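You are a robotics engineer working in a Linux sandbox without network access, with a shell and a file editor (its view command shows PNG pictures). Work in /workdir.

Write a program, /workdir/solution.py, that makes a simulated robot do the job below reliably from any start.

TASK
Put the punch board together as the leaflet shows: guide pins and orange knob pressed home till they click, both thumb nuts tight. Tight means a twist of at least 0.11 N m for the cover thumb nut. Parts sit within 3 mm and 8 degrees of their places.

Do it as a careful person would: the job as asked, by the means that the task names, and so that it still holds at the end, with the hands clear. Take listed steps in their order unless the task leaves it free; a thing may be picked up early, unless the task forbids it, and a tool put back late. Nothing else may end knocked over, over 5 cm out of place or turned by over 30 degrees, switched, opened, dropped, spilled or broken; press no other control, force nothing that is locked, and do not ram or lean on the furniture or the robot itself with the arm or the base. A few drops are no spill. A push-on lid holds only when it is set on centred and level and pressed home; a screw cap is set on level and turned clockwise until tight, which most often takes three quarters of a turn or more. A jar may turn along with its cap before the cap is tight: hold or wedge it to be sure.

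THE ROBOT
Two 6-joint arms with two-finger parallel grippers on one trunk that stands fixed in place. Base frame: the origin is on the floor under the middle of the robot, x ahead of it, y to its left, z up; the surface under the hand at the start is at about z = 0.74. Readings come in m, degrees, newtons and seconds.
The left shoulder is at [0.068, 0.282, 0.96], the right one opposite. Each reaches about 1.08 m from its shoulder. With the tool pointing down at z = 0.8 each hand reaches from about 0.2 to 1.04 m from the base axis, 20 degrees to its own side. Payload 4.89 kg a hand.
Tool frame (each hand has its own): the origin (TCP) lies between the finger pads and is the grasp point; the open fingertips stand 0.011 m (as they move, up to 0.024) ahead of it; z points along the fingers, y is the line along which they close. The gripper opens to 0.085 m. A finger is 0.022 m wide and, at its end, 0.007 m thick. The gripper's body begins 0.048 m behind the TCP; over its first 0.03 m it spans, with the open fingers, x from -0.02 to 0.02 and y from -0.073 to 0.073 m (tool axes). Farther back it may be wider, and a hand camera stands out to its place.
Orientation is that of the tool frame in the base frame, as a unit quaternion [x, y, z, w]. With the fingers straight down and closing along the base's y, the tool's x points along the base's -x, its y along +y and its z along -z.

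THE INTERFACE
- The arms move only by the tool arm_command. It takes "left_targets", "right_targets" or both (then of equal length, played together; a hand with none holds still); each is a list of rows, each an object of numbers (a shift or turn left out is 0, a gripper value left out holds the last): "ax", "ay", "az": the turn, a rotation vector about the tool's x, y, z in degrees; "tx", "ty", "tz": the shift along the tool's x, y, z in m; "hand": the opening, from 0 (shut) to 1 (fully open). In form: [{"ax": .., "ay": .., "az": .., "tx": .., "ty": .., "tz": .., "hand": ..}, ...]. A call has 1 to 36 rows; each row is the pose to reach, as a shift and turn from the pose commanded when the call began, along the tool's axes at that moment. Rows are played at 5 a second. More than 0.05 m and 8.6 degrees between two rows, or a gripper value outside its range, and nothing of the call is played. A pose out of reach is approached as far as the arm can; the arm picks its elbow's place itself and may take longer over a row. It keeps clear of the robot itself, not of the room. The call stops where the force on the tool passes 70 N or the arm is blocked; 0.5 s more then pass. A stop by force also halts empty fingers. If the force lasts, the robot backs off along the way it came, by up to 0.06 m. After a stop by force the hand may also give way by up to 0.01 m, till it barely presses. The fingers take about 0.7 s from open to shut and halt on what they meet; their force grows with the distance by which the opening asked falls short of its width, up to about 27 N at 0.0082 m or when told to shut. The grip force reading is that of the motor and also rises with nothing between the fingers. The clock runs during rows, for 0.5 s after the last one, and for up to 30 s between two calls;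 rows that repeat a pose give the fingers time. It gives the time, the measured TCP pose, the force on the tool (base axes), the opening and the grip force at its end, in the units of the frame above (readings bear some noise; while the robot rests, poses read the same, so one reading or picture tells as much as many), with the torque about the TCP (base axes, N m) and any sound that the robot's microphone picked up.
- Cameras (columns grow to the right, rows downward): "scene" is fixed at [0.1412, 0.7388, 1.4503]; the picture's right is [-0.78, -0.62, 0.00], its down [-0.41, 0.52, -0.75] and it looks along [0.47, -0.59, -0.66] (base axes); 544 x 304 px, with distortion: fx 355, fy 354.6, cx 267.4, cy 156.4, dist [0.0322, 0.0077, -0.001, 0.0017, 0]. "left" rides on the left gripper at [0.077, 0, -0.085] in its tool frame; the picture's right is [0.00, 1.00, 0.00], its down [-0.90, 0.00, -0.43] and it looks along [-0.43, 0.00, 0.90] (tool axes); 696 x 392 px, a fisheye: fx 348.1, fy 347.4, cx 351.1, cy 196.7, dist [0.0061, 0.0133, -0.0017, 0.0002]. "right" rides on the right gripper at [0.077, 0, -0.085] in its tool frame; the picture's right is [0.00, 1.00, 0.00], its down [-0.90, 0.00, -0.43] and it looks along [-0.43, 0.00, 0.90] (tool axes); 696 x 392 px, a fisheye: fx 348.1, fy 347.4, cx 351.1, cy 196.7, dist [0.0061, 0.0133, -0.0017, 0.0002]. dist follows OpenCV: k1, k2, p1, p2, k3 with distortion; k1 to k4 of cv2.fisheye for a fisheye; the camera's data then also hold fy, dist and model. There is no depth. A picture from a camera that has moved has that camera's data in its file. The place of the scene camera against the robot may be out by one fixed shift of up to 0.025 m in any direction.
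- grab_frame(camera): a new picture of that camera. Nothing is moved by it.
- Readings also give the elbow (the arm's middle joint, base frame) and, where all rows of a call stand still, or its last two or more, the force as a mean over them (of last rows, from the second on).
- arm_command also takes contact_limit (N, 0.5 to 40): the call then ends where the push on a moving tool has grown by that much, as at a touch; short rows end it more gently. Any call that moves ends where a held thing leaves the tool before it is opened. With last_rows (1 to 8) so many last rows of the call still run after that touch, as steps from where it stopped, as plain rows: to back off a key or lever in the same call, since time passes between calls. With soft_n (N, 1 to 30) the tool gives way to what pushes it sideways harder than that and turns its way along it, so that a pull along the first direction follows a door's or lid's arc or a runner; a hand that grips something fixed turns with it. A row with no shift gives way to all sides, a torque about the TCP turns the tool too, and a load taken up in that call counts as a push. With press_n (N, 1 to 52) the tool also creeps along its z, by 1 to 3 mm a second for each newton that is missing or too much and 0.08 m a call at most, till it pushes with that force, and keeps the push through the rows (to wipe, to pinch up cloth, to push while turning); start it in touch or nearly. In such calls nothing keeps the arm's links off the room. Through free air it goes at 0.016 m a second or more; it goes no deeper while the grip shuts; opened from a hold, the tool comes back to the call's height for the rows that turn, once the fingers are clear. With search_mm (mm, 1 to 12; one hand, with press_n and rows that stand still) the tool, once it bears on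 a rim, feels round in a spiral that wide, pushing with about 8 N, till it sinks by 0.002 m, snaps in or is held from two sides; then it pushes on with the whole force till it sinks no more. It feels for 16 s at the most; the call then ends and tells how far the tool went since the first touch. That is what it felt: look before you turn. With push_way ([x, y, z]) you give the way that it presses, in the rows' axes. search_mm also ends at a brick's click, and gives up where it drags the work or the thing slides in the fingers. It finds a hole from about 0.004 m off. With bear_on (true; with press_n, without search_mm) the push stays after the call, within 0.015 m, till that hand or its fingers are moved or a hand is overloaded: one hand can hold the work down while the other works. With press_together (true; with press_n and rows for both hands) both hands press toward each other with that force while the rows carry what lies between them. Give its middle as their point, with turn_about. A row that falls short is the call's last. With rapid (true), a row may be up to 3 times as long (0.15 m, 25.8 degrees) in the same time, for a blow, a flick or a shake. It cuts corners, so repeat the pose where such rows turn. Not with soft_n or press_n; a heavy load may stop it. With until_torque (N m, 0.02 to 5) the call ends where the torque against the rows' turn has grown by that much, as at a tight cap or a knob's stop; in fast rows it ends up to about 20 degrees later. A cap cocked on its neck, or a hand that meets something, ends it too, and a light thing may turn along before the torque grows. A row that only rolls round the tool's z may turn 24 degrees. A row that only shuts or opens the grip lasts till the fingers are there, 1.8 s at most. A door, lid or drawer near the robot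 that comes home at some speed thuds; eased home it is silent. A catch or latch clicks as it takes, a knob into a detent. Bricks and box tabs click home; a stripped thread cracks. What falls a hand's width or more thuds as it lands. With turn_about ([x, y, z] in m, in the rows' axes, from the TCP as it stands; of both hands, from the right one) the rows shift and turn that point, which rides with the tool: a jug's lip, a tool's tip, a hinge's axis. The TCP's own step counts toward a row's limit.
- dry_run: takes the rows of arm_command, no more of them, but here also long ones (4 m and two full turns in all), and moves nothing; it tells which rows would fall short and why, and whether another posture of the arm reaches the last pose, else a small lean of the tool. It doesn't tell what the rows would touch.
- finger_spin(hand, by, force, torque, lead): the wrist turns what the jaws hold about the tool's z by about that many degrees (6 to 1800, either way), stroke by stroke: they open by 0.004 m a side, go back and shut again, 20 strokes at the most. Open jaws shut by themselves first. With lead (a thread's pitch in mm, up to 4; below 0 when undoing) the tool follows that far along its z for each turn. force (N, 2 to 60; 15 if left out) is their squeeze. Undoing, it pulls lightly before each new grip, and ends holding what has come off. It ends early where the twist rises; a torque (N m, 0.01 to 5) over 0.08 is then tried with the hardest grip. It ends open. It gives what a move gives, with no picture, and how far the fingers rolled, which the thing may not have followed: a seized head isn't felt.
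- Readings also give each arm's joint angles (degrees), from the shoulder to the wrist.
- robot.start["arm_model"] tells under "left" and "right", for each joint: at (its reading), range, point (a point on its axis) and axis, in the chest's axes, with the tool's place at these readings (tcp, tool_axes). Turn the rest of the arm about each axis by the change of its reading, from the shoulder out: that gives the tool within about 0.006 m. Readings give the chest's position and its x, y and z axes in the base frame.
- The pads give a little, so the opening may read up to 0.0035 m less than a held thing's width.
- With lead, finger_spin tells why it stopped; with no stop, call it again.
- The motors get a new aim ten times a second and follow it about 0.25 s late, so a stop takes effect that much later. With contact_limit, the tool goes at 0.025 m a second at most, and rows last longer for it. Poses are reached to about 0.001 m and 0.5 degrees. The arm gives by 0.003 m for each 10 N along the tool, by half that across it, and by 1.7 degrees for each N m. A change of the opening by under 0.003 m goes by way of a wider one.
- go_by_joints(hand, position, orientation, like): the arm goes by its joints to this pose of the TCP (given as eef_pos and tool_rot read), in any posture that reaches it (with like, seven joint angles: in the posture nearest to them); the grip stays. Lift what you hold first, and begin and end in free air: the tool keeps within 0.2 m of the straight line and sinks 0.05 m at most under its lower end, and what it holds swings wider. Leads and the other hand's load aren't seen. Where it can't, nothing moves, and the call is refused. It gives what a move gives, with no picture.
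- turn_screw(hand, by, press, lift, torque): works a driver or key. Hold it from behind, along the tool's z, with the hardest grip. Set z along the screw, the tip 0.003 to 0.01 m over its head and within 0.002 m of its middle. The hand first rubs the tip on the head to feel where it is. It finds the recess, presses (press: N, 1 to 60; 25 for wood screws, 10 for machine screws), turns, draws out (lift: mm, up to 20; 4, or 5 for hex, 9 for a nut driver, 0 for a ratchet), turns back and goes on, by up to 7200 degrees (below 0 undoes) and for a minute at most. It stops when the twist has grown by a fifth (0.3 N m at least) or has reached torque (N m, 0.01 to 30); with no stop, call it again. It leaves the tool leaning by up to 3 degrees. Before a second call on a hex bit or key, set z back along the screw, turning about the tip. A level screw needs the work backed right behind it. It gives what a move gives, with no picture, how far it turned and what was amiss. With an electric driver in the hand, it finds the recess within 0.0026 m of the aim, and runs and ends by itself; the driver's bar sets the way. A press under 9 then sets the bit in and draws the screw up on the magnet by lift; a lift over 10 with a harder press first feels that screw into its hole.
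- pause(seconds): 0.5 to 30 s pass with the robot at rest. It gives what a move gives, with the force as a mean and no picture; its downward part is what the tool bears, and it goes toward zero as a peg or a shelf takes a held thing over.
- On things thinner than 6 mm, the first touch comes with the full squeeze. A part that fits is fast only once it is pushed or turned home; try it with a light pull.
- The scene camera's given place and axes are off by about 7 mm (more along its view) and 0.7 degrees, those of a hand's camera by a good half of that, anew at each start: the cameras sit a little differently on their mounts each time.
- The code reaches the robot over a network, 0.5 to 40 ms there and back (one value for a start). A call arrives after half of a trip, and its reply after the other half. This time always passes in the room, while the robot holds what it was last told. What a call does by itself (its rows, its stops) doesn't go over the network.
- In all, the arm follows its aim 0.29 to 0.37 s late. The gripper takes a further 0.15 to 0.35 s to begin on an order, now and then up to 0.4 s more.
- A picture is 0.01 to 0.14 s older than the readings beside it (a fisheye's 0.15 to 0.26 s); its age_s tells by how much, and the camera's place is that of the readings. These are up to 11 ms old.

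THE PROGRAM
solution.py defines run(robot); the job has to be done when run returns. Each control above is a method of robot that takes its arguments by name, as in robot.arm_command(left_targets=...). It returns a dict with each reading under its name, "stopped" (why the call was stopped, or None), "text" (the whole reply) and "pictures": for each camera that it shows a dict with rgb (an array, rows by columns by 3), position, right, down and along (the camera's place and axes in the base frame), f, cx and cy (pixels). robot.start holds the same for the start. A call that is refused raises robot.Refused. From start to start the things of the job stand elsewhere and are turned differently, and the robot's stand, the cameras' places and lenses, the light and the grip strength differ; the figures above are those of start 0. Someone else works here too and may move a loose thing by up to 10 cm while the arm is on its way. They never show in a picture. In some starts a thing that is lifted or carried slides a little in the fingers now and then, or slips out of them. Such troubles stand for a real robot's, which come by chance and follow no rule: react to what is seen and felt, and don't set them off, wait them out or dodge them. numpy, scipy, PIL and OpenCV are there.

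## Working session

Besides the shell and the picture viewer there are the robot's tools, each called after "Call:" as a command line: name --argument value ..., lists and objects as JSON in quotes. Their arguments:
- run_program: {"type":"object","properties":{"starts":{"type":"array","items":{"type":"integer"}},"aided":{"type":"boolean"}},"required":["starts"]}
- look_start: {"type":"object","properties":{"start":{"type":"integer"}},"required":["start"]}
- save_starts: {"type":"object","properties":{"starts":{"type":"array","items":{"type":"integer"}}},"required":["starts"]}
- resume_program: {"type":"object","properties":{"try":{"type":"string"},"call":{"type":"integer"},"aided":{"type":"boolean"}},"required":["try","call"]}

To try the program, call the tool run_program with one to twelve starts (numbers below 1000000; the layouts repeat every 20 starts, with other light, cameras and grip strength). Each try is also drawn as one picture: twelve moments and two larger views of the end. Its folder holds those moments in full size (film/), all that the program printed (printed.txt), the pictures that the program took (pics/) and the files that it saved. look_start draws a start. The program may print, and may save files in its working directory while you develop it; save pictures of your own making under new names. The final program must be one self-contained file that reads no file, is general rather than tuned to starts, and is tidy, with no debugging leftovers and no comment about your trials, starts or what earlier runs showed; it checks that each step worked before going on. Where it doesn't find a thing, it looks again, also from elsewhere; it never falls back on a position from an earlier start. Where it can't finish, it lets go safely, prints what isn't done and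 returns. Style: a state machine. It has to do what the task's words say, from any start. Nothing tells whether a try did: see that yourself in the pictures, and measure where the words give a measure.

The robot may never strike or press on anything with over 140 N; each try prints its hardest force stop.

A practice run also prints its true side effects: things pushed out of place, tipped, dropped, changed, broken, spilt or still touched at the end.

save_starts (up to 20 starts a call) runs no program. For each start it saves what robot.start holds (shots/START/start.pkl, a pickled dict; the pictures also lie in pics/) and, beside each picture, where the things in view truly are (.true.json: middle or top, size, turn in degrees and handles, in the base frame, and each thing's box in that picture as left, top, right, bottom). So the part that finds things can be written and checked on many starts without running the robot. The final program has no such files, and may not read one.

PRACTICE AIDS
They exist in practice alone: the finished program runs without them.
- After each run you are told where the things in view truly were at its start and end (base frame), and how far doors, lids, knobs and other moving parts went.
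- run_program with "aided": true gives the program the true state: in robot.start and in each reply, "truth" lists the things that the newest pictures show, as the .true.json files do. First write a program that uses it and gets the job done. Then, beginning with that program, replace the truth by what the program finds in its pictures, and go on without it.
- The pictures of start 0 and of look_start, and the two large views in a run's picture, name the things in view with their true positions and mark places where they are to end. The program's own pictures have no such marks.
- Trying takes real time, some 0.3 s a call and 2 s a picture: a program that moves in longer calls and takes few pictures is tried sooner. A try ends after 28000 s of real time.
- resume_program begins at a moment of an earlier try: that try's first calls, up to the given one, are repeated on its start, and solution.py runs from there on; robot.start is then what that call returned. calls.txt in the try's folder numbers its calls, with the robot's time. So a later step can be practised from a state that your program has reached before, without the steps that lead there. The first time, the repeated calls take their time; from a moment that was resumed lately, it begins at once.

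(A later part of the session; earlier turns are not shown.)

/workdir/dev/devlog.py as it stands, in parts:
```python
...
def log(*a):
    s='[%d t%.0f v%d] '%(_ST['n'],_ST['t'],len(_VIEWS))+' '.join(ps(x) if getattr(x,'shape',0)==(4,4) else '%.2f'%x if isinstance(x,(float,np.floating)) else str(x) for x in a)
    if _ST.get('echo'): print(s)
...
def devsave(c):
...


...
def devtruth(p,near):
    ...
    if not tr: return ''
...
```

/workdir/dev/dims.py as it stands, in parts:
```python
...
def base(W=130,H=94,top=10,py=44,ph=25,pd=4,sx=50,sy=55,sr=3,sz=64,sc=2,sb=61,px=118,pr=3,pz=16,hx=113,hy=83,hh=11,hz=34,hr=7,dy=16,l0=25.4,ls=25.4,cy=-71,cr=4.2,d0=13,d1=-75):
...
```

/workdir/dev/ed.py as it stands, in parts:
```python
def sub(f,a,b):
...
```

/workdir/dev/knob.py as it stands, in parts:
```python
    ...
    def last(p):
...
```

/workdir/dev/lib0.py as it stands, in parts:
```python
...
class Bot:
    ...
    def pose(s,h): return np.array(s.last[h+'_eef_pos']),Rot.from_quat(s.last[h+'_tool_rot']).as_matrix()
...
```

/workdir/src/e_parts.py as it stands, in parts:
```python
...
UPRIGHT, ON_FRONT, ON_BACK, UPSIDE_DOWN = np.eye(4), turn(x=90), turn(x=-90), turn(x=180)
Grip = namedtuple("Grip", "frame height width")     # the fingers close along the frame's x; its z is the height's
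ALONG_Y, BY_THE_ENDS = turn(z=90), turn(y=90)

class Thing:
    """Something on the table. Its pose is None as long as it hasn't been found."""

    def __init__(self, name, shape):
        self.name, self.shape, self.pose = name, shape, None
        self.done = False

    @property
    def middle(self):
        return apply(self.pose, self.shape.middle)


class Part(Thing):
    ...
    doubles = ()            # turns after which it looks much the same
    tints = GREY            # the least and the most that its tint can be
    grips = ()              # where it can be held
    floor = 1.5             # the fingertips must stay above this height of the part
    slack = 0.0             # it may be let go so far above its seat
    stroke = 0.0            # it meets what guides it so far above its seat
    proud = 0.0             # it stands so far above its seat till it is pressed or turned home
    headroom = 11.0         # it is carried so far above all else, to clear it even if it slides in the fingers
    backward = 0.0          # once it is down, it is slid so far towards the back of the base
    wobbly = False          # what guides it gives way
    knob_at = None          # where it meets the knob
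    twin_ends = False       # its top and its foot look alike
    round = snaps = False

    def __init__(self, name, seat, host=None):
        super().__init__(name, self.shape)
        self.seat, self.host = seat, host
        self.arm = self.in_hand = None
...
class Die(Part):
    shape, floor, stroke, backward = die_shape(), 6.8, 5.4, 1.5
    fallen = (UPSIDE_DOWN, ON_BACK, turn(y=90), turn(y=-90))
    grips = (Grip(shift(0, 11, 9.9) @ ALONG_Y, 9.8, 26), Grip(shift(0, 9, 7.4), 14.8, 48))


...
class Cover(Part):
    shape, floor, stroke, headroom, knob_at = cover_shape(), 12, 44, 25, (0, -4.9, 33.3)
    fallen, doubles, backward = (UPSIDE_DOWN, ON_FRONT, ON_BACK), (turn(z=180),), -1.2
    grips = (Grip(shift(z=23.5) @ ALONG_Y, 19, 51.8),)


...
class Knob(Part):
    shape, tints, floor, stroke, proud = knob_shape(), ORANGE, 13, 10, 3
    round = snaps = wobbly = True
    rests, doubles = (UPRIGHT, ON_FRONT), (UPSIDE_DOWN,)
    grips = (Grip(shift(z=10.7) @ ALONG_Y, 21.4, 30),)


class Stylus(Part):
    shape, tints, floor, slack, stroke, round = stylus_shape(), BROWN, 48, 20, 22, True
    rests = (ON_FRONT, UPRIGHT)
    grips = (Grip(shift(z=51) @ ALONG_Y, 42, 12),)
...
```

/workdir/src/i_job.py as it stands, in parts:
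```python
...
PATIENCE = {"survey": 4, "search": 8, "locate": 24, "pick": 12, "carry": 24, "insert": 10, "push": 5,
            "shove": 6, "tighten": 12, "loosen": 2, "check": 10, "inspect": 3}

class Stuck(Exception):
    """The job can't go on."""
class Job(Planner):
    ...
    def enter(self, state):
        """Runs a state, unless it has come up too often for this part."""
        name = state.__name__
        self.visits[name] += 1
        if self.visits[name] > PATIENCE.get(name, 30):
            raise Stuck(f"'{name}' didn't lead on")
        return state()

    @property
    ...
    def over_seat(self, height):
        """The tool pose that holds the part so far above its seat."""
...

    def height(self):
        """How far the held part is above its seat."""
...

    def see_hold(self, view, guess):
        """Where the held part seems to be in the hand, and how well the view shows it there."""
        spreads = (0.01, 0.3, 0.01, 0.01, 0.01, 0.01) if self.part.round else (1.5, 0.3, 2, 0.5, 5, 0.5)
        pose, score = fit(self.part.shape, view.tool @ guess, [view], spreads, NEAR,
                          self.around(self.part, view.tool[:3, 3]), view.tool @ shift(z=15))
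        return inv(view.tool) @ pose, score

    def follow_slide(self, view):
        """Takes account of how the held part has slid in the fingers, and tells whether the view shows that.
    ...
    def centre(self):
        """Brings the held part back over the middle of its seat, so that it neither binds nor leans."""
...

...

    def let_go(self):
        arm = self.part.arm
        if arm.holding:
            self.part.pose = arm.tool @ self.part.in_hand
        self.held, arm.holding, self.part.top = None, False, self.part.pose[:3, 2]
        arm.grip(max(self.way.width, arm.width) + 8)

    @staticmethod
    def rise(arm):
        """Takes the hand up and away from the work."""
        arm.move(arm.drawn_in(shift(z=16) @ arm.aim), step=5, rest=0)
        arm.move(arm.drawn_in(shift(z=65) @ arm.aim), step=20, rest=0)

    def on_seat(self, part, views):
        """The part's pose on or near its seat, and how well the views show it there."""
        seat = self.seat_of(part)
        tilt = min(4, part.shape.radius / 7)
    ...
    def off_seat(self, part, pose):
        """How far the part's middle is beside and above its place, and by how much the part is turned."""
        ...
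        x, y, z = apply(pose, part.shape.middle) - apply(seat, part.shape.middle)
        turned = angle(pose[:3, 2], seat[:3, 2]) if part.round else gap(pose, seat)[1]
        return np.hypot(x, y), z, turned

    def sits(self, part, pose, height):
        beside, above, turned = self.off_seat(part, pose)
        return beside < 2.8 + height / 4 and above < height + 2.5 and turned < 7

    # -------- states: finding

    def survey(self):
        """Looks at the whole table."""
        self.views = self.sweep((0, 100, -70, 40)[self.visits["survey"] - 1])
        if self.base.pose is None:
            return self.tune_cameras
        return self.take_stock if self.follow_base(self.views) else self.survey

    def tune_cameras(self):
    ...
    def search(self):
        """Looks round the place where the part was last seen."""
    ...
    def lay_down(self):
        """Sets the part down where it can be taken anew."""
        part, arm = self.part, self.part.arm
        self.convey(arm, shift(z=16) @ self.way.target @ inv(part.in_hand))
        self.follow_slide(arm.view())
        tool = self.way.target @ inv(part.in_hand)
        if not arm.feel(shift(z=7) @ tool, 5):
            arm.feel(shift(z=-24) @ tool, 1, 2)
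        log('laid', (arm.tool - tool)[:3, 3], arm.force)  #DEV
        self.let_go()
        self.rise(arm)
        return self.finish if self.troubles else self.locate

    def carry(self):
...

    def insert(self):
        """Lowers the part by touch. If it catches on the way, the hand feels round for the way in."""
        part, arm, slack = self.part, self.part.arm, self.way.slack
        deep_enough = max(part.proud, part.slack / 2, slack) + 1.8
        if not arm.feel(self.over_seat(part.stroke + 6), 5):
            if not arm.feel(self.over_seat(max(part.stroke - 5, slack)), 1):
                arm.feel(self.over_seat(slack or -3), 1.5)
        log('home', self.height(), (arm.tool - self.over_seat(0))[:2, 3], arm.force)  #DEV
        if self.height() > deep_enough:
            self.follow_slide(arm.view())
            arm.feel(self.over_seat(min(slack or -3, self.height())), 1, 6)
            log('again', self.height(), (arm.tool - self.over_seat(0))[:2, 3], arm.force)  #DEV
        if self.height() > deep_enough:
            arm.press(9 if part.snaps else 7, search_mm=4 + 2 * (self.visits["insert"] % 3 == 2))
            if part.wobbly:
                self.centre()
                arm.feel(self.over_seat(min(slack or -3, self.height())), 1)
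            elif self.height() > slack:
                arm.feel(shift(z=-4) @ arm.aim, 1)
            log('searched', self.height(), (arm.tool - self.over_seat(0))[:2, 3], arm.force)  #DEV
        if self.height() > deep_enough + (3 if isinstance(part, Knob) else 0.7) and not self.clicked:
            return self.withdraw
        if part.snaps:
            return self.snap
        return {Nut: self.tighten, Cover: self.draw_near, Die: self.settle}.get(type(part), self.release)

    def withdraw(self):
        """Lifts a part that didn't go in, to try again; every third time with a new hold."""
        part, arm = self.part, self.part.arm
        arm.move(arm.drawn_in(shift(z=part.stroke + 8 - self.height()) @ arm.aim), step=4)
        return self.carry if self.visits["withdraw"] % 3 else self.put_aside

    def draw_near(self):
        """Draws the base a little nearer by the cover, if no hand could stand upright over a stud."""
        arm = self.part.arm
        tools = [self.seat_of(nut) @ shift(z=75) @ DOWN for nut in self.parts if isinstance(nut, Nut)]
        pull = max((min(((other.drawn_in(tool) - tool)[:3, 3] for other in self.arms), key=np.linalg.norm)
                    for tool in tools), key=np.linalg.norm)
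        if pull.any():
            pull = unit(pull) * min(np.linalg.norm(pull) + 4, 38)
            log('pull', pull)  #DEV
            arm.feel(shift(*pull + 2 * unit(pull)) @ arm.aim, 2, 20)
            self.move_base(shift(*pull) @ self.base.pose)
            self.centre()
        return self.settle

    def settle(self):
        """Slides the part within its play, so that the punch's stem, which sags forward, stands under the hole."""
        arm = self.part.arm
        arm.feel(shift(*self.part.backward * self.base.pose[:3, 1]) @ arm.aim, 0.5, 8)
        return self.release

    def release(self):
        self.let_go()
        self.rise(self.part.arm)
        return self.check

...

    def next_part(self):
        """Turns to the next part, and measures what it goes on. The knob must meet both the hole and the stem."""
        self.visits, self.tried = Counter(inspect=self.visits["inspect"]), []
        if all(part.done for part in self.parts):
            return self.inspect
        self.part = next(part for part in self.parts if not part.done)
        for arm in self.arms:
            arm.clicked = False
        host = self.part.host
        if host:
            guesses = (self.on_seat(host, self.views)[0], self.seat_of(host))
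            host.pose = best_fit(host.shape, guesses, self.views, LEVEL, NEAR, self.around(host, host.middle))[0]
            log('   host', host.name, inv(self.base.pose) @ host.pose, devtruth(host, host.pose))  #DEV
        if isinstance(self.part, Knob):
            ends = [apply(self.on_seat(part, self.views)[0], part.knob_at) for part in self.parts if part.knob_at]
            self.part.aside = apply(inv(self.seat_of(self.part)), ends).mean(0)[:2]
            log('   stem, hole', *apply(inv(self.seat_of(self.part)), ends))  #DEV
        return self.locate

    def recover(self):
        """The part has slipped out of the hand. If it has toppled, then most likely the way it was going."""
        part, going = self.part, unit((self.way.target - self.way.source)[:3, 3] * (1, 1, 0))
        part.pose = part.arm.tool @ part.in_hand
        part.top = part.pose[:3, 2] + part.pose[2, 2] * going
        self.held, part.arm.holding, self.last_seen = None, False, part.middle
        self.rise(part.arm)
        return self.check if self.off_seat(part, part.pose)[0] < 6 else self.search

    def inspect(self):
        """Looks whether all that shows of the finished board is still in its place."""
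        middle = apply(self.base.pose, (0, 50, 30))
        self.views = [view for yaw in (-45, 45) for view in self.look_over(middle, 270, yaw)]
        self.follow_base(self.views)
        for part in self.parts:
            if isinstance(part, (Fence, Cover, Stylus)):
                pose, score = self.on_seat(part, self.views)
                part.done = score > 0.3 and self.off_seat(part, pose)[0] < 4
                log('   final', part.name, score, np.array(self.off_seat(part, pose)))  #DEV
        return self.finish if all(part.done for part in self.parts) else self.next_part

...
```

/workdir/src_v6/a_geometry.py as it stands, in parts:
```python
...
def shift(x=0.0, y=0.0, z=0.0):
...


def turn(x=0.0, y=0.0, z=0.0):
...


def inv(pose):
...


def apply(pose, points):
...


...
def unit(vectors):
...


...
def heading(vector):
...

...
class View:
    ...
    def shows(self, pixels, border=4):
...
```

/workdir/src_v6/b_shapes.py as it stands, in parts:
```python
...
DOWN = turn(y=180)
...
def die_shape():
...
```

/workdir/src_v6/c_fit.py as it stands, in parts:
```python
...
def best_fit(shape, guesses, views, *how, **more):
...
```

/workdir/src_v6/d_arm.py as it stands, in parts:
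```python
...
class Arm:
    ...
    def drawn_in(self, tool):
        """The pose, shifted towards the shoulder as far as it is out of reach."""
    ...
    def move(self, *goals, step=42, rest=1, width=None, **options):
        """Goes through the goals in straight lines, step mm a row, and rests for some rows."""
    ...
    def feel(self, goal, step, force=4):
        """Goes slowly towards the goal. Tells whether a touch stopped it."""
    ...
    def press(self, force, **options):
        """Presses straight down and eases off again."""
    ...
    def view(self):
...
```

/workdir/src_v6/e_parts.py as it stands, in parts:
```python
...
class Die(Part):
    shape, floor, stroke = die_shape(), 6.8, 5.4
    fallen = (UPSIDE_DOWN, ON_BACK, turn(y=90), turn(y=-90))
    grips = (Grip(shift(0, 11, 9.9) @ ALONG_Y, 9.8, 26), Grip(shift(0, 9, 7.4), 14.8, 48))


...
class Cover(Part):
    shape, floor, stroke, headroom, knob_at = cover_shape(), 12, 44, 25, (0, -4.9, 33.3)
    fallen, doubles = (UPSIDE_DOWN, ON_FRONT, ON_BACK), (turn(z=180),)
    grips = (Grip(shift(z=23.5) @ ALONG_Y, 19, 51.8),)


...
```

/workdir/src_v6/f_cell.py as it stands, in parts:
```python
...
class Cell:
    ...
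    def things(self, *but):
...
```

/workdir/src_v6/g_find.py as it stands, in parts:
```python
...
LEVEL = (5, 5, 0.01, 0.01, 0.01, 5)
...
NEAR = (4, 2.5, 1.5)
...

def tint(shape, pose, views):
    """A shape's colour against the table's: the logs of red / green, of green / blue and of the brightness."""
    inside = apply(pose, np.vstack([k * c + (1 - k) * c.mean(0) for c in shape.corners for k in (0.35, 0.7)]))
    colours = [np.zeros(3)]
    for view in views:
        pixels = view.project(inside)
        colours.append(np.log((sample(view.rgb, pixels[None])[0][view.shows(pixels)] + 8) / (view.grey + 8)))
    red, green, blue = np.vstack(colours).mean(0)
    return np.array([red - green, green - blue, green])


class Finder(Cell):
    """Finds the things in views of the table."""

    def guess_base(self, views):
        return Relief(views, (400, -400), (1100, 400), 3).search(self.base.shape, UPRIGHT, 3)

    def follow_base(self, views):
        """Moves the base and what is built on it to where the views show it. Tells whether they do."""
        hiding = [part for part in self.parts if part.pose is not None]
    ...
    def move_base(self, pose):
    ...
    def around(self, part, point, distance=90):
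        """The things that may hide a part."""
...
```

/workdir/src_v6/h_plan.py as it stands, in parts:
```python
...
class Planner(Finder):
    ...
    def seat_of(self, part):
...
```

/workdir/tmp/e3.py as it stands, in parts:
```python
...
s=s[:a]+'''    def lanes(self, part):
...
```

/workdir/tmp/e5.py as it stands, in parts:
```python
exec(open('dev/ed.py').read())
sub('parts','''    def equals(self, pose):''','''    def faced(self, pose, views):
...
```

```bash
cd /workdir; cat > tmp/sl.py <<'E'
import glob,re,numpy as np
for d in sorted(glob.glob('runs/01[5678]*/log.txt')+glob.glob('runs/02[03]*/log.txt')):
    cur=None
    for l in open(d):
        m=re.search(r'STATE (\w+) (.*)',l)
        if m: cur=m.groups();continue
        m=re.search(r'v(\d+)\] slide (\w+) \[(.*?)\] \[(.*?)\] (\S+) w \S+ expect \[(.*?)\] TRUE \[(.*?)\] tilt (\d+)',l)
        if m and re.search('pin|spring|nut|knob|stylus',cur[1]):
            f=lambda s:np.array(s.split(),float);e=f(m[7])-f(m[6]);mv=np.linalg.norm(f(m[3]))
            if (np.linalg.norm(e)>2.5 and np.linalg.norm(e)<25) or mv>2.5: print(d[5:17],m[1],*cur,m[2],'%.1f'%mv,m[5],e.round(1),'T',m[8])
E
python3 tmp/sl.py | grep -v "023_start134 .. lay\|023_start134 [7-9]\|023_start134 1.. "
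```

```text
015_start60/ 160 carry orange knob True 2.5 0.44 [-0.1  0.   1.1] T 5
015_start60/ 162 snap orange knob False 7.5 0.27 [-1.5  0.3 -1.2] T 15
015_start60/ 163 lay_down orange knob False 7.5 0.24 [-1.   0.9 -1.4] T 19
015_start60/ 194 insert orange knob True 2.5 0.36 [0.6 0.6 0.6] T 3
015_start60/ 196 carry orange knob False 4.0 0.27 [-1.  -0.2 -1.1] T 21
015_start64/ 122 carry stylus True 3.5 0.64 [-0.2 -0.2  1.6] T 1
015_start70/ 125 carry stylus True 3.0 0.72 [-0.2  0.4  1.1] T 0
015_start72/ 184 carry stylus True 3.5 0.69 [ 0.7 -0.4  1.6] T 0
015_start76/ 145 carry stylus False 0.1 0.37 [-4.8 -0.8 -9.2] T 0
015_start76/ 146 insert stylus False 0.1 0.38 [-4.9 -0.9 -8.2] T 0
015_start76/ 147 carry stylus False 0.1 0.37 [-4.1 -1.3 -6.5] T 1
015_start76/ 148 insert stylus True 8.0 0.43 [-4.3 -1.1 -5.9] T 1
015_start76/ 149 carry stylus False 0.1 0.63 [-2.5 -0.9  4.8] T 1
015_start77/ 133 snap orange knob True 3.5 0.37 [ 1.9 -1.4  1.4] T 19
015_start77/ 134 carry orange knob False 0.0 0.35 [ 1.8 -1.8 -1.4] T 20
015_start77/ 135 insert orange knob False 0.1 0.38 [ 1.9 -1.8 -1.1] T 20
015_start77/ 182 carry orange knob False 0.5 0.30 [ 0.5 -1.1  2.7] T 2
015_start77/ 183 insert orange knob False 0.5 0.30 [ 0.3 -0.8  2.7] T 2
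015_start77/ 201 snap orange knob False 1.0 0.28 [ 1.8 -1.8  1. ] T 21
015_start77/ 202 lay_down orange knob False 6.5 0.24 [-1.7  0.3  1.4] T 27
015_start77/ 234 carry orange knob False 4.0 0.33 [ 0.4 -0.3  0.8] T 3
015_start77/ 307 snap orange knob True 4.0 0.36 [ 1.5 -2.1  1.2] T 18
015_start78/ 117 carry right thumb nut True 2.5 0.58 [-0.5 -0.1 -2.8] T 0
015_start78/ 126 carry orange knob False 4.0 0.32 [-1.9  0.3  0.5] T 12
015_start78/ 127 insert orange knob False 0.1 0.24 [-2.5 -0.4  1. ] T 12
016_start63/ 156 carry stylus True 3.0 0.57 [0.1 0.3 1. ] T 1
016_start66/ 59 carry left spring True 2.5 0.64 [0.5 0.  0.8] T 1
016_start66/ 148 carry stylus True 2.5 0.70 [ 0.4 -0.5  0.6] T 0
016_start68/ 122 carry right spring True 5.5 0.60 [ 0.2 -0.5 -0.3] T 178
016_start73/ 157 carry stylus True 2.5 0.70 [-0.3 -0.4  1.1] T 0
016_start74/ 80 carry right spring True 6.0 0.62 [-0.4  1.   0.9] T 1
016_start74/ 139 carry stylus True 4.5 0.71 [ 0.4 -0.   0.6] T 0
016_start75/ 73 carry left spring True 4.0 0.63 [ 0.8 -0.1  0.4] T 1
016_start79/ 124 carry stylus True 3.5 0.64 [ 0.3 -0.2  0.9] T 0
017_start103 80 carry left spring True 5.5 0.62 [-0.   0.1  0.7] T 1
017_start105 67 snap left guide pin False 0.0 0.56 [-0.6 -0.4  2.5] T 178
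017_start106 74 lay_down right guide pin True 4.5 0.67 [ 3.1 -0.1  0.4] T 90
017_start106 78 carry right guide pin True 5.0 0.47 [ 0.3  0.4 -1.1] T 179
017_start106 79 snap right guide pin True 6.0 0.54 [-0.5 -0.3 -5.4] T 178
017_start106 100 carry left spring True 4.0 0.65 [ 0.4 -0.4  0.2] T 1
017_start108 230 carry stylus True 3.5 0.65 [1.  0.5 0.9] T 0
017_start109 231 carry stylus True 4.5 0.61 [0.6 0.3 0.6] T 1
018_start110 100 carry left spring True 3.5 0.59 [0.3 0.6 1.4] T 1
018_start110 252 carry stylus True 3.0 0.60 [ 0.1 -0.6  1. ] T 0
018_start111 109 carry right spring True 5.5 0.65 [0.7 0.1 0.4] T 1
018_start111 251 carry stylus True 11.5 0.41 [-0.7  0.4 -1.8] T 3
018_start112 58 snap left guide pin False 0.6 0.40 [ 0.6 -0.2  9.5] T 18
018_start113 56 carry left guide pin True 4.0 0.55 [-0.2 -0.2 -1.3] T 1
018_start114 81 carry right guide pin True 4.0 0.75 [-1.1 -0.7  0.7] T 0
018_start114 82 insert right guide pin False 0.0 0.72 [-0.8 -0.5 -3.3] T 0
018_start115 87 lay_down right guide pin True 2.5 0.53 [ 1.2 -0.1 -0.9] T 91
018_start115 142 carry right spring True 6.0 0.71 [-0.7 -0.6  0.5] T 0
018_start117 286 carry stylus True 3.5 0.53 [ 0.4  0.5 -0.1] T 0
018_start118 189 carry stylus True 3.0 0.63 [0.3 0.1 0.6] T 0
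018_start119 198 carry stylus True 3.5 0.69 [ 0.6 -0.3  1.2] T 0
020_start127 134 carry stylus True 3.0 0.73 [0.1 0.  0.8] T 0
023_start130 154 carry stylus True 4.5 0.62 [-0.   0.2  1.3] T 0
023_start131 135 carry stylus True 3.5 0.64 [ 0.8 -0.1  1.3] T 0
023_start133 135 carry stylus True 2.5 0.71 [0.  0.4 1.5] T 0
023_start134 46 carry left guide pin False 10.5 0.32 [-2.5  3.9 -7.2] T 5
023_start134 47 insert left guide pin False 10.5 0.29 [-3.4  3.7 -7.5] T 5
023_start134 48 carry left guide pin True 8.0 0.50 [-2.6  3.4 -6. ] T 7
023_start134 60 carry right guide pin True 3.0 0.46 [-0.3 -0.5  0.6] T 12
023_start134 61 snap right guide pin False 1.0 0.44 [0.2 0.3 3.8] T 12
023_start135 61 carry left spring True 3.0 0.59 [ 0.8 -0.2  0.5] T 1
023_start135 142 carry stylus True 3.5 0.62 [ 0.8 -0.2  1. ] T 0
023_start137 70 carry right spring True 5.0 0.62 [0.9 0.6 0.8] T 0
023_start138 144 carry stylus True 2.5 0.77 [-0.4  0.1  0.8] T 0
```

```bash
cd /workdir; cat > tmp/kh.py <<'E'
import glob,re,numpy as np
for d in sorted(glob.glob('runs/01[35678]*/log.txt')+glob.glob('runs/02[03-9]*/log.txt')+glob.glob('runs/03*/log.txt')):
    cur=None;o=[];sh=''
    for l in open(d):
        m=re.search(r'STATE (\w+) (.*)',l)
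        if m: cur=m.groups();continue
        m=re.search(r'stem, hole \[(.*?)\] \[(.*?)\]',l)
        if m: a,b=(np.array(x.split(),float) for x in m.groups());sh='d=%s %.1f'%((a-b)[:2].round(1),np.linalg.norm((a-b)[:2]))
        m=re.search(r'\] +(home|again|searched|snap|dab) (\S+)',l)
        if m and 'knob' in cur[1]: o.append(m[1][:2]+'%.1f'%float(m[2])+'*'*l.strip().endswith('True'))
    if o: print(d[5:17],sh,*o[:12])
E
python3 tmp/kh.py
```

```text
013_start41/  ho1.1 sn0.3*
013_start51/  ho1.6 sn0.8*
015_start60/  ho12.1 se7.2 sn6.6 sn6.8 ho11.7 se6.2 sn6.1 sn6.1 ho12.1 se7.0 sn6.6 sn6.2
015_start62/  ho1.7 sn1.0*
015_start64/  ho11.8 se0.8
015_start70/  ho1.3 sn0.1*
015_start72/  ho2.8 sn1.7*
015_start76/  ho4.1 sn2.7 sn-0.2*
015_start77/  ho13.1 se10.3 sn10.6 sn9.7 ho14.1 se12.2 sn12.1 sn12.1 ho13.2 se6.5 sn6.5 sn6.6
015_start78/  ho12.2 se3.8 sn3.5 sn4.1 ho8.6 se3.9 sn3.6 sn4.2
016_start63/ d=[-0.3 -0.8] 0.9 ho0.9 sn1.2 sn1.1
016_start65/ d=[ 1.3 -1. ] 1.6 ho1.3 sn1.5 sn0.1*
016_start66/ d=[-0.1 -1.2] 1.2 ho1.1 sn1.9 sn0.9
016_start68/ d=[0.4 0.2] 0.5 ho1.5 sn0.5*
016_start73/ d=[-0.1 -0.1] 0.2 ho1.9 sn0.8*
016_start74/ d=[-1.2  0.4] 1.3 ho1.3 sn-0.2*
016_start75/ d=[1.1 0.6] 1.3 ho1.4 sn1.8 sn0.6*
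016_start79/ d=[0.7 0.3] 0.8 ho1.1 sn-0.0*
016_start97/ d=[ 0.9 -0.4] 0.9 ho1.0 sn1.3 sn-0.6*
017_start100 d=[ 0.8 -0.2] 0.9 ho1.6 sn0.2*
017_start101 d=[ 1.8 -1.1] 2.1 ho1.6 sn0.5*
017_start103 d=[0.4 0.6] 0.7 ho1.1 sn0.1*
017_start105 d=[-0.4 -1.2] 1.3 ho1.1 sn1.5 sn1.8 ho1.3 sn0.3*
017_start107 d=[0.4 0.4] 0.6 ho1.1 sn0.3*
017_start108 d=[ 2.1 -0.1] 2.1 ho1.7 sn0.3*
017_start109 d=[-0.8 -0.2] 0.9 ho1.4 sn0.1*
018_start110 d=[-1.3 -0.9] 1.5 ho1.3 sn0.4*
018_start111 d=[-1.4  0.4] 1.4 ho1.4 sn0.4*
018_start112 d=[1.  0.2] 1.0 ho1.8 sn0.5*
018_start113 d=[-1.6 -0.6] 1.7 ho2.0 sn0.7*
018_start114 d=[0.4 0.5] 0.6 ho1.7 sn1.9 sn0.0*
018_start115 d=[0.  0.2] 0.2 ho1.2 sn1.5 sn1.1
018_start116 d=[-0.7 -0.5] 0.9 ho1.1 sn0.3*
018_start117 d=[ 0.5 -0.9] 1.0 ho1.3 sn1.4 sn1.5
018_start118 d=[ 0.6 -0.3] 0.7 ho1.2 sn0.2*
018_start119 d=[0.2 0.1] 0.2 ho1.4 sn0.6*
020_start122 d=[-1.8  0.8] 2.0 ho1.2 sn1.2 sn1.9
020_start127 d=[-0.6 -1.2] 1.3 ho1.7 sn0.9*
023_start130 d=[-1.4 -0. ] 1.4 ho1.3 sn0.3*
023_start131 d=[-1.2 -1.7] 2.1 ho1.2 sn0.4*
023_start132 d=[ 1.4 -2.6] 2.9 ho6.6 ag6.6 se4.9 sn4.8 sn4.1 ho7.9 ag7.8 se7.5 sn4.6 sn4.6
023_start133 d=[-0.3 -0.6] 0.7 ho1.4 sn0.5*
023_start135 d=[ 0.7 -1.1] 1.3 ho1.4 sn1.3 sn-0.1*
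023_start136 d=[ 1.1 -2.4] 2.6 ho1.2 sn0.3*
023_start137 d=[-0.3 -0.9] 0.9 ho1.2 sn1.3 sn0.0*
023_start138 d=[ 0.4 -0.1] 0.4 ho1.5 sn0.5*
023_start139 d=[0.3 0.1] 0.3 ho1.2 sn0.2*
```

```bash
cd /workdir; python3 - <<'E'
exec(open('dev/ed.py').read())
# cover / die
sub('parts','''    backward = 0.0          # once it is down, it is slid so far towards the back of the base
''','')
sub('parts','shape, floor, stroke, backward = die_shape(), 6.8, 5.4, 1.5','shape, floor, stroke = die_shape(), 6.8, 5.4')
sub('parts','''    fallen, doubles, backward = (UPSIDE_DOWN, ON_FRONT, ON_BACK), (turn(z=180),), -1.2
''','''    fallen, doubles = (UPSIDE_DOWN, ON_FRONT, ON_BACK), (turn(z=180),)
''')
sub('parts','''    grips = (Grip(shift(z=10.7) @ ALONG_Y, 21.4, 30),)
''','''    grips = (Grip(shift(z=10.7) @ ALONG_Y, 21.4, 30),)
    stem = hole = None      # where the punch's stem and the cover's hole are, counted from its seat

    def likeness(self, pose, views):
        return 0.1 * (tint(self.shape, pose, views)[0] > 0.27)
''')
s=open('src/g_find.py').read();a=s.index('def tint(');b=s.index('class Finder');t=s[a:b];open('src/g_find.py','w').write(s[:a]+s[b:])
sub('parts','class Thing:',t+'class Thing:')
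s=open('src/i_job.py').read()
a=s.index('    def insert(self):');b=s.index('    def withdraw(self):')
s=s[:a]+'''    def insert(self):
        """Lowers the part by touch. If it touches sooner than it can meet its guide, it has slid in the fingers."""
        part, arm, slack = self.part, self.part.arm, self.way.slack
        if not arm.feel(self.over_seat(part.stroke + 6), 5):
            if not arm.feel(self.over_seat(max(part.stroke - 5, slack)), 1):
                arm.feel(self.over_seat(slack or -3), 1.5)
        log('home', self.height(), (arm.tool - self.over_seat(0))[:2, 3], arm.force)  #DEV
        if self.shortfall() > 0:
            self.follow_slide(arm.view())
            self.sink(6)
            log('again', self.height(), (arm.tool - self.over_seat(0))[:2, 3], arm.force)  #DEV
        if part.round and self.height() > part.stroke + 2.5:
            part.in_hand = self.as_seen = shift(*(part.stroke - self.height()) * arm.tool[2, :3]) @ part.in_hand
        if self.shortfall() > 0:
            return self.dab if isinstance(part, Knob) else self.feel_round
        return self.after_insert()

    def feel_round(self):
        """Feels in a spiral for the way in, if the part has caught on a rim."""
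        part, arm = self.part, self.part.arm
        arm.press(9 if part.snaps else 7, search_mm=4 + 2 * (self.visits["insert"] % 3 == 2))
        if part.wobbly:
            self.centre()
            self.sink(4)
        elif self.height() > self.way.slack:
            arm.feel(shift(z=-4) @ arm.aim, 1)
        log('searched', self.height(), (arm.tool - self.over_seat(0))[:2, 3], arm.force)  #DEV
        return self.after_insert()

    def dab(self):
        """Dabs the knob down round the inside of the hole till it slips over the stem; a spiral would cock it."""
        part, between = self.part, self.part.aside
        for way in (0, 45, -45, 100, -100, 180):
            if self.shortfall() > 0:
                part.aside = part.hole + 1.9 * turn(z=heading(part.stem - part.hole) + way)[:2, 0]
                part.arm.move(shift(z=1.5) @ part.arm.aim, step=1)
                part.arm.feel(self.over_seat(self.height()), 0.4, 2.5)
                self.sink(4)
                log('dab', self.height(), way, (part.arm.tool - self.over_seat(0))[:2, 3], part.arm.force)  #DEV
        part.aside = between
        return self.after_insert()

'''+s[b:]
a=s.index('    def draw_near(self):');b=s.index('    def release(self):')
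s=s[:a]+'''    def draw_near(self):
        """Draws the base a little nearer by the cover, if no hand could stand upright over a stud."""
        arm = self.part.arm
        tools = [self.seat_of(nut) @ shift(z=75) @ DOWN for nut in self.parts if isinstance(nut, Nut)]
        pull = max((min(((other.drawn_in(tool) - tool)[:3, 3] for other in self.arms), key=np.linalg.norm)
                    for tool in tools), key=np.linalg.norm)
        if pull.any():
            pull = unit(pull) * min(np.linalg.norm(pull) + 4, 38)
            log('pull', pull)  #DEV
            arm.feel(shift(*pull + 2 * unit(pull)) @ arm.aim, 2, 20)
            self.move_base(shift(*pull) @ self.base.pose)
            self.centre()
        return self.settle

    def settle(self):
        """Slides the cover forward against the studs, since the punch's stem hangs forward of its hole."""
        self.part.arm.feel(shift(*-1.9 * self.base.pose[:3, 1]) @ self.over_seat(self.height()), 0.5, 8)
        return self.release

'''+s[b:]
a=s.index('    def next_part(self):');b=s.index('    def recover(self):')
s=s[:a]+'''    def next_part(self):
        """Turns to the next part, and measures what it goes on. The knob must meet both the hole and the stem.

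        If the work on a part has lifted its host off its seat, the host comes first again.
        """
        self.visits, last = Counter(inspect=self.visits["inspect"]), self.part
        if last.host:
            last.host.pose, score = self.on_seat(last.host, self.views)
            last.host.done = score > 0.6 and self.sits(last.host, last.host.pose, 0)
            log('   host sits', last.host.done, score, np.array(self.off_seat(last.host, last.host.pose)))  #DEV
        if all(part.done for part in self.parts):
            return self.inspect
        self.part = part = next(part for part in self.parts if not part.done)
        self.tried = self.tried if part is last else []
        for arm in self.arms:
            arm.clicked = False
        host = part.host or last.host
        if host and host.done:
            guesses = (self.on_seat(host, self.views)[0], self.seat_of(host))
            host.pose = best_fit(host.shape, guesses, self.views, LEVEL, NEAR, self.around(host, host.middle))[0]
            log('   host', host.name, inv(self.base.pose) @ host.pose, devtruth(host, host.pose))  #DEV
        if isinstance(part, Knob):
            ends = [apply(self.on_seat(other, self.views)[0], other.knob_at) for other in self.parts if other.knob_at]
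            part.stem, part.hole = apply(inv(self.seat_of(part)), ends)[:, :2]
            part.aside = (part.stem + part.hole) / 2
            log('   stem, hole', *apply(inv(self.seat_of(part)), ends))  #DEV
        return self.locate

'''+s[b:]
open('src/i_job.py','w').write(s)
sub('job','''    def see_hold(self, view, guess):''','''    def shortfall(self):
        """How much deeper the held part must go to be in its guide."""
        return self.height() - max(self.part.proud, self.part.slack / 2, self.way.slack) - 1.8

    def sink(self, force):
        """Lowers the held part till it touches with that force, or may be let go."""
        self.part.arm.feel(self.over_seat(min(self.way.slack or -3, self.height())), 1, force)

    def after_insert(self):
        """The state that follows once the part has gone as deep as it will."""
        if self.shortfall() > 0.7 and not self.clicked:
            return self.withdraw
        if self.part.snaps:
            return self.snap
        return {Nut: self.tighten, Cover: self.draw_near}.get(type(self.part), self.release)

    def see_hold(self, view, guess):''')
sub('job','''            raise Stuck(f"'{name}' didn't lead on")
''','''            raise Stuck(f"'{name}' didn't lead on")
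        self.follow_hosts()
''')
sub('plan','''    @staticmethod
    def hold(grip''','''    def follow_hosts(self):
        """Moves the parts that are built on another part along with it."""
        for part in self.parts:
            if part.done and part.host:
                part.pose = self.seat_of(part) if part.host in self.things() else None

    @staticmethod
    def hold(grip''')
sub('job','''        return self.finish if self.troubles else self.locate
''','''        if self.troubles:
            return self.finish
        return self.inspect if self.visits["withdraw"] >= 3 else self.locate
''')
sub('job','''        """Looks whether all that shows of the finished board is still in its place."""''','''        """Looks whether what has been built is still in its place, as far as it shows."""''')
sub('job','''            if isinstance(part, (Fence, Cover, Stylus)):''','''            if part.done and isinstance(part, (Fence, Cover, Stylus)):''')
sub('job','"inspect": 3}','"inspect": 8}')
E
grep -n "STATE" runs/023_start134/log.txt | sed -n 10,40p | cut -c1-70 | tr '\n' ';'; grep -n "STATE.*\(orange\|next_part right thumb\|check right thumb\)" runs/023_start132/log.txt | head -20 | cut -c1-70 | tr '\n' ';'
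```

```text
61:[90 t191 v40] STATE release die block;62:[93 t197 v40] STATE check die block;65:[97 t202 v42] STATE next_part die block;67:[97 t202 v42] STATE locate left guide pin;70:[101 t210 v44] STATE pick left guide pin;74:[105 t219 v45] STATE grasp left guide pin;76:[107 t222 v45] STATE carry left guide pin;80:[110 t231 v46] STATE insert left guide pin;86:[116 t255 v47] STATE withdraw left guide pin;87:[117 t256 v47] STATE carry left guide pin;91:[120 t258 v48] STATE insert left guide pin;93:[122 t264 v48] STATE snap left guide pin;96:[126 t270 v48] STATE release left guide pin;97:[129 t275 v48] STATE check left guide pin;102:[137 t288 v52] STATE next_part left guide pin;104:[137 t288 v52] STATE locate right guide pin;107:[141 t297 v54] STATE pick right guide pin;111:[145 t306 v55] STATE grasp right guide pin;113:[147 t310 v55] STATE carry right guide pin;117:[151 t323 v56] STATE insert right guide pin;123:[158 t344 v57] STATE withdraw right guide pin;124:[159 t346 v57] STATE carry right guide pin;128:[162 t348 v58] STATE insert right guide pin;134:[170 t376 v59] STATE withdraw right guide pin;135:[171 t377 v59] STATE carry right guide pin;139:[174 t380 v60] STATE insert right guide pin;141:[176 t385 v60] STATE snap right guide pin;147:[184 t397 v61] STATE withdraw right guide pin;148:[185 t399 v61] STATE put_aside right guide pin;149:[185 t399 v61] STATE lay_down right guide pin;153:[193 t417 v62] STATE locate right guide pin;322:[389 t1147 v122] STATE check right thumb nut;325:[393 t1152 v124] STATE next_part right thumb nut;327:[393 t1152 v124] STATE locate orange knob;333:[401 t1170 v128] STATE pick orange knob;337:[405 t1185 v129] STATE grasp orange knob;339:[407 t1188 v129] STATE carry orange knob;343:[411 t1199 v130] STATE insert orange knob;350:[421 t1229 v132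] STATE snap orange knob;356:[428 t1240 v133] STATE withdraw orange knob;357:[429 t1242 v133] STATE carry orange knob;361:[432 t1245 v134] STATE insert orange knob;368:[441 t1269 v136] STATE snap orange knob;373:[446 t1279 v136] STATE release orange knob;374:[449 t1284 v136] STATE check orange knob;379:[457 t1298 v140] STATE search orange knob;386:[469 t1314 v146] STATE check orange knob;391:[477 t1332 v150] STATE search orange knob;395:[489 t1348 v156] STATE survey orange knob;397:[527 t1403 v174] STATE take_stock orange knob;414:[527 t1403 v174] STATE survey orange knob;
```

```bash
cd /workdir; python3 - <<'E'
exec(open('dev/ed.py').read())
s=open('src/i_job.py').read()
a=s.index('    def next_part(self):');b=s.index('        if isinstance(part, Knob):\n            ends')
s=s[:a]+'''    def next_part(self):
        """Turns to the first part that isn't in its place. The knob must meet both the hole and the stem."""
        self.visits, last = Counter(inspect=self.visits["inspect"]), self.part
        if last.host:
            self.check_host(last.host)
        if all(part.done for part in self.parts):
            return self.inspect
        self.part = part = next(part for part in self.parts if not part.done)
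        self.tried = self.tried if part is last else []
        for arm in self.arms:
            arm.clicked = False
'''+s[b:]
open('src/i_job.py','w').write(s)
sub('job','''    # -------- states: finding
''','''    def check_host(self, host):
        """Measures a part that others go on, since the work on them may have shifted it or lifted it off its seat."""
        pose, score = self.on_seat(host, self.views)
        host.done = score > 0.6 and self.sits(host, pose, 0)
        guesses = (pose, self.seat_of(host))
        host.pose = best_fit(host.shape, guesses, self.views, LEVEL, NEAR, self.around(host, host.middle))[0]
        log('   host', host.name, inv(self.base.pose) @ host.pose, host.done, score, devtruth(host, host.pose))  #DEV

    # -------- states: finding
''')
E
cat > dev/x4.py <<'E'

_state0=devstate
def devstate(j,state):
    _state0(j,state)
    if j.part is j.parts[3] and state.__name__=='locate': devsave(j);raise SystemExit
E
python3 build.py 023_start134:129 023_start134:107 023_start132:389 023_start132:449 dev/x4.py
```

```text
check 1 275.3
carry 1 222.3
check 10 1146.7
check 11 1284.2
```

Call:
resume_program --try "023_start134" --call 129 --aided true

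```text
start 134: the program ran to its end; ended at 676 s after 243 calls; force stops 0; side effects: none; picture: runs/024_start134/film.png
truly, at the start (base frame, m): punch board base middle [0.718, -0.07, 0.772], turned 103.0 degrees; die block middle [0.855, 0.154, 0.753], turned -101.0 degrees; coil spring middle [0.584, 0.267, 0.747], turned 152.0 degrees; inch fence middle [0.765, 0.159, 0.751], turned 86.0 degrees; coil spring middle [0.574, 0.183, 0.747], turned 136.0 degrees; centimetre fence middle [0.933, 0.325, 0.745], turned 92.0 degrees; notch punch middle [0.887, -0.044, 0.751], turned 34.0 degrees; head cover middle [0.765, -0.419, 0.763], turned -177.0 degrees; brown scoring stylus middle [0.83, -0.48, 0.8], turned -90.0 degrees; guide pin middle [0.675, 0.32, 0.765], turned -90.0 degrees; guide pin middle [0.675, 0.27, 0.765], turned -90.0 degrees; cover thumb nut middle [0.628, -0.315, 0.753], turned -17.0 degrees; cover thumb nut middle [0.776, -0.247, 0.748], turned 24.0 degrees; orange push knob middle [0.648, -0.582, 0.753], turned 94.0 degrees; first punch parts board middle [0.745, 0.225, 0.749], turned -90.0 degrees; second punch parts board middle [0.745, -0.385, 0.754], turned -90.0 degrees
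truly, at the end (base frame, m): punch board base middle [0.641, 0.136, 0.784], turned -165.0 degrees; die block middle [0.64, -0.064, 0.747], turned 141.0 degrees; coil spring middle [0.584, 0.267, 0.747], turned 152.0 degrees; inch fence middle [0.765, 0.161, 0.751], turned 86.0 degrees; centimetre fence middle [0.933, 0.325, 0.745], turned 92.0 degrees; notch punch middle [0.887, -0.044, 0.751], turned 34.0 degrees; head cover middle [0.765, -0.419, 0.763], turned -177.0 degrees; brown scoring stylus middle [0.83, -0.48, 0.8], turned -90.0 degrees; guide pin middle [0.675, 0.321, 0.765], turned -90.0 degrees; guide pin middle [0.643, -0.081, 0.764], turned -119.0 degrees; cover thumb nut middle [0.628, -0.315, 0.753], turned -17.0 degrees; cover thumb nut middle [0.776, -0.247, 0.748], turned 24.0 degrees; orange push knob middle [0.648, -0.582, 0.753], turned 94.0 degrees; second punch parts board middle [0.745, -0.385, 0.754], turned -90.0 degrees
The left guide pin slipped out of the hand.
Not done: left guide pin, right guide pin, left spring, right spring, notch punch, inch fence, centimetre fence, head cover, left thumb nut, right thumb nut, orange knob, stylus (left guide pin: 'survey' didn't lead on).
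```

Call:
resume_program --try "023_start134" --call 107 --aided true

```text
start 134: the program ran to its end; ended at 594 s after 188 calls; force stops 0; side effects: none; picture: runs/025_start134/film.png
truly, at the start (base frame, m): punch board base middle [0.718, -0.07, 0.772], turned 103.0 degrees; die block middle [0.855, 0.154, 0.753], turned -101.0 degrees; coil spring middle [0.584, 0.267, 0.747], turned 152.0 degrees; inch fence middle [0.765, 0.159, 0.751], turned 86.0 degrees; coil spring middle [0.574, 0.183, 0.747], turned 136.0 degrees; centimetre fence middle [0.933, 0.325, 0.745], turned 92.0 degrees; notch punch middle [0.887, -0.044, 0.751], turned 34.0 degrees; head cover middle [0.765, -0.419, 0.763], turned -177.0 degrees; brown scoring stylus middle [0.83, -0.48, 0.8], turned -90.0 degrees; guide pin middle [0.675, 0.32, 0.765], turned -90.0 degrees; guide pin middle [0.675, 0.27, 0.765], turned -90.0 degrees; cover thumb nut middle [0.628, -0.315, 0.753], turned -17.0 degrees; cover thumb nut middle [0.776, -0.247, 0.748], turned 24.0 degrees; orange push knob middle [0.648, -0.582, 0.753], turned 94.0 degrees; first punch parts board middle [0.745, 0.225, 0.749], turned -90.0 degrees; second punch parts board middle [0.745, -0.385, 0.754], turned -90.0 degrees
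truly, at the end (base frame, m): punch board base middle [0.72, -0.08, 0.772], turned 100.0 degrees; die block middle [0.676, -0.087, 0.752], turned 100.0 degrees; inch fence middle [0.782, 0.127, 0.751], turned 90.0 degrees; coil spring middle [0.574, 0.183, 0.747], turned 136.0 degrees; centimetre fence middle [0.933, 0.325, 0.745], turned 92.0 degrees; notch punch middle [0.887, -0.044, 0.751], turned 34.0 degrees; head cover middle [0.765, -0.419, 0.763], turned -177.0 degrees; brown scoring stylus middle [0.83, -0.48, 0.8], turned -90.0 degrees; guide pin middle [0.668, -0.101, 0.769], turned -150.0 degrees; guide pin middle [0.663, -0.076, 0.769], turned -167.0 degrees; cover thumb nut middle [0.628, -0.315, 0.753], turned -17.0 degrees; cover thumb nut middle [0.776, -0.247, 0.748], turned 24.0 degrees; orange push knob middle [0.648, -0.582, 0.753], turned 94.0 degrees; first punch parts board middle [0.758, 0.192, 0.749], turned -87.0 degrees; second punch parts board middle [0.745, -0.385, 0.754], turned -90.0 degrees; punch board leaflet middle [1.083, -0.09, 0.873], turned -89.0 degrees
```

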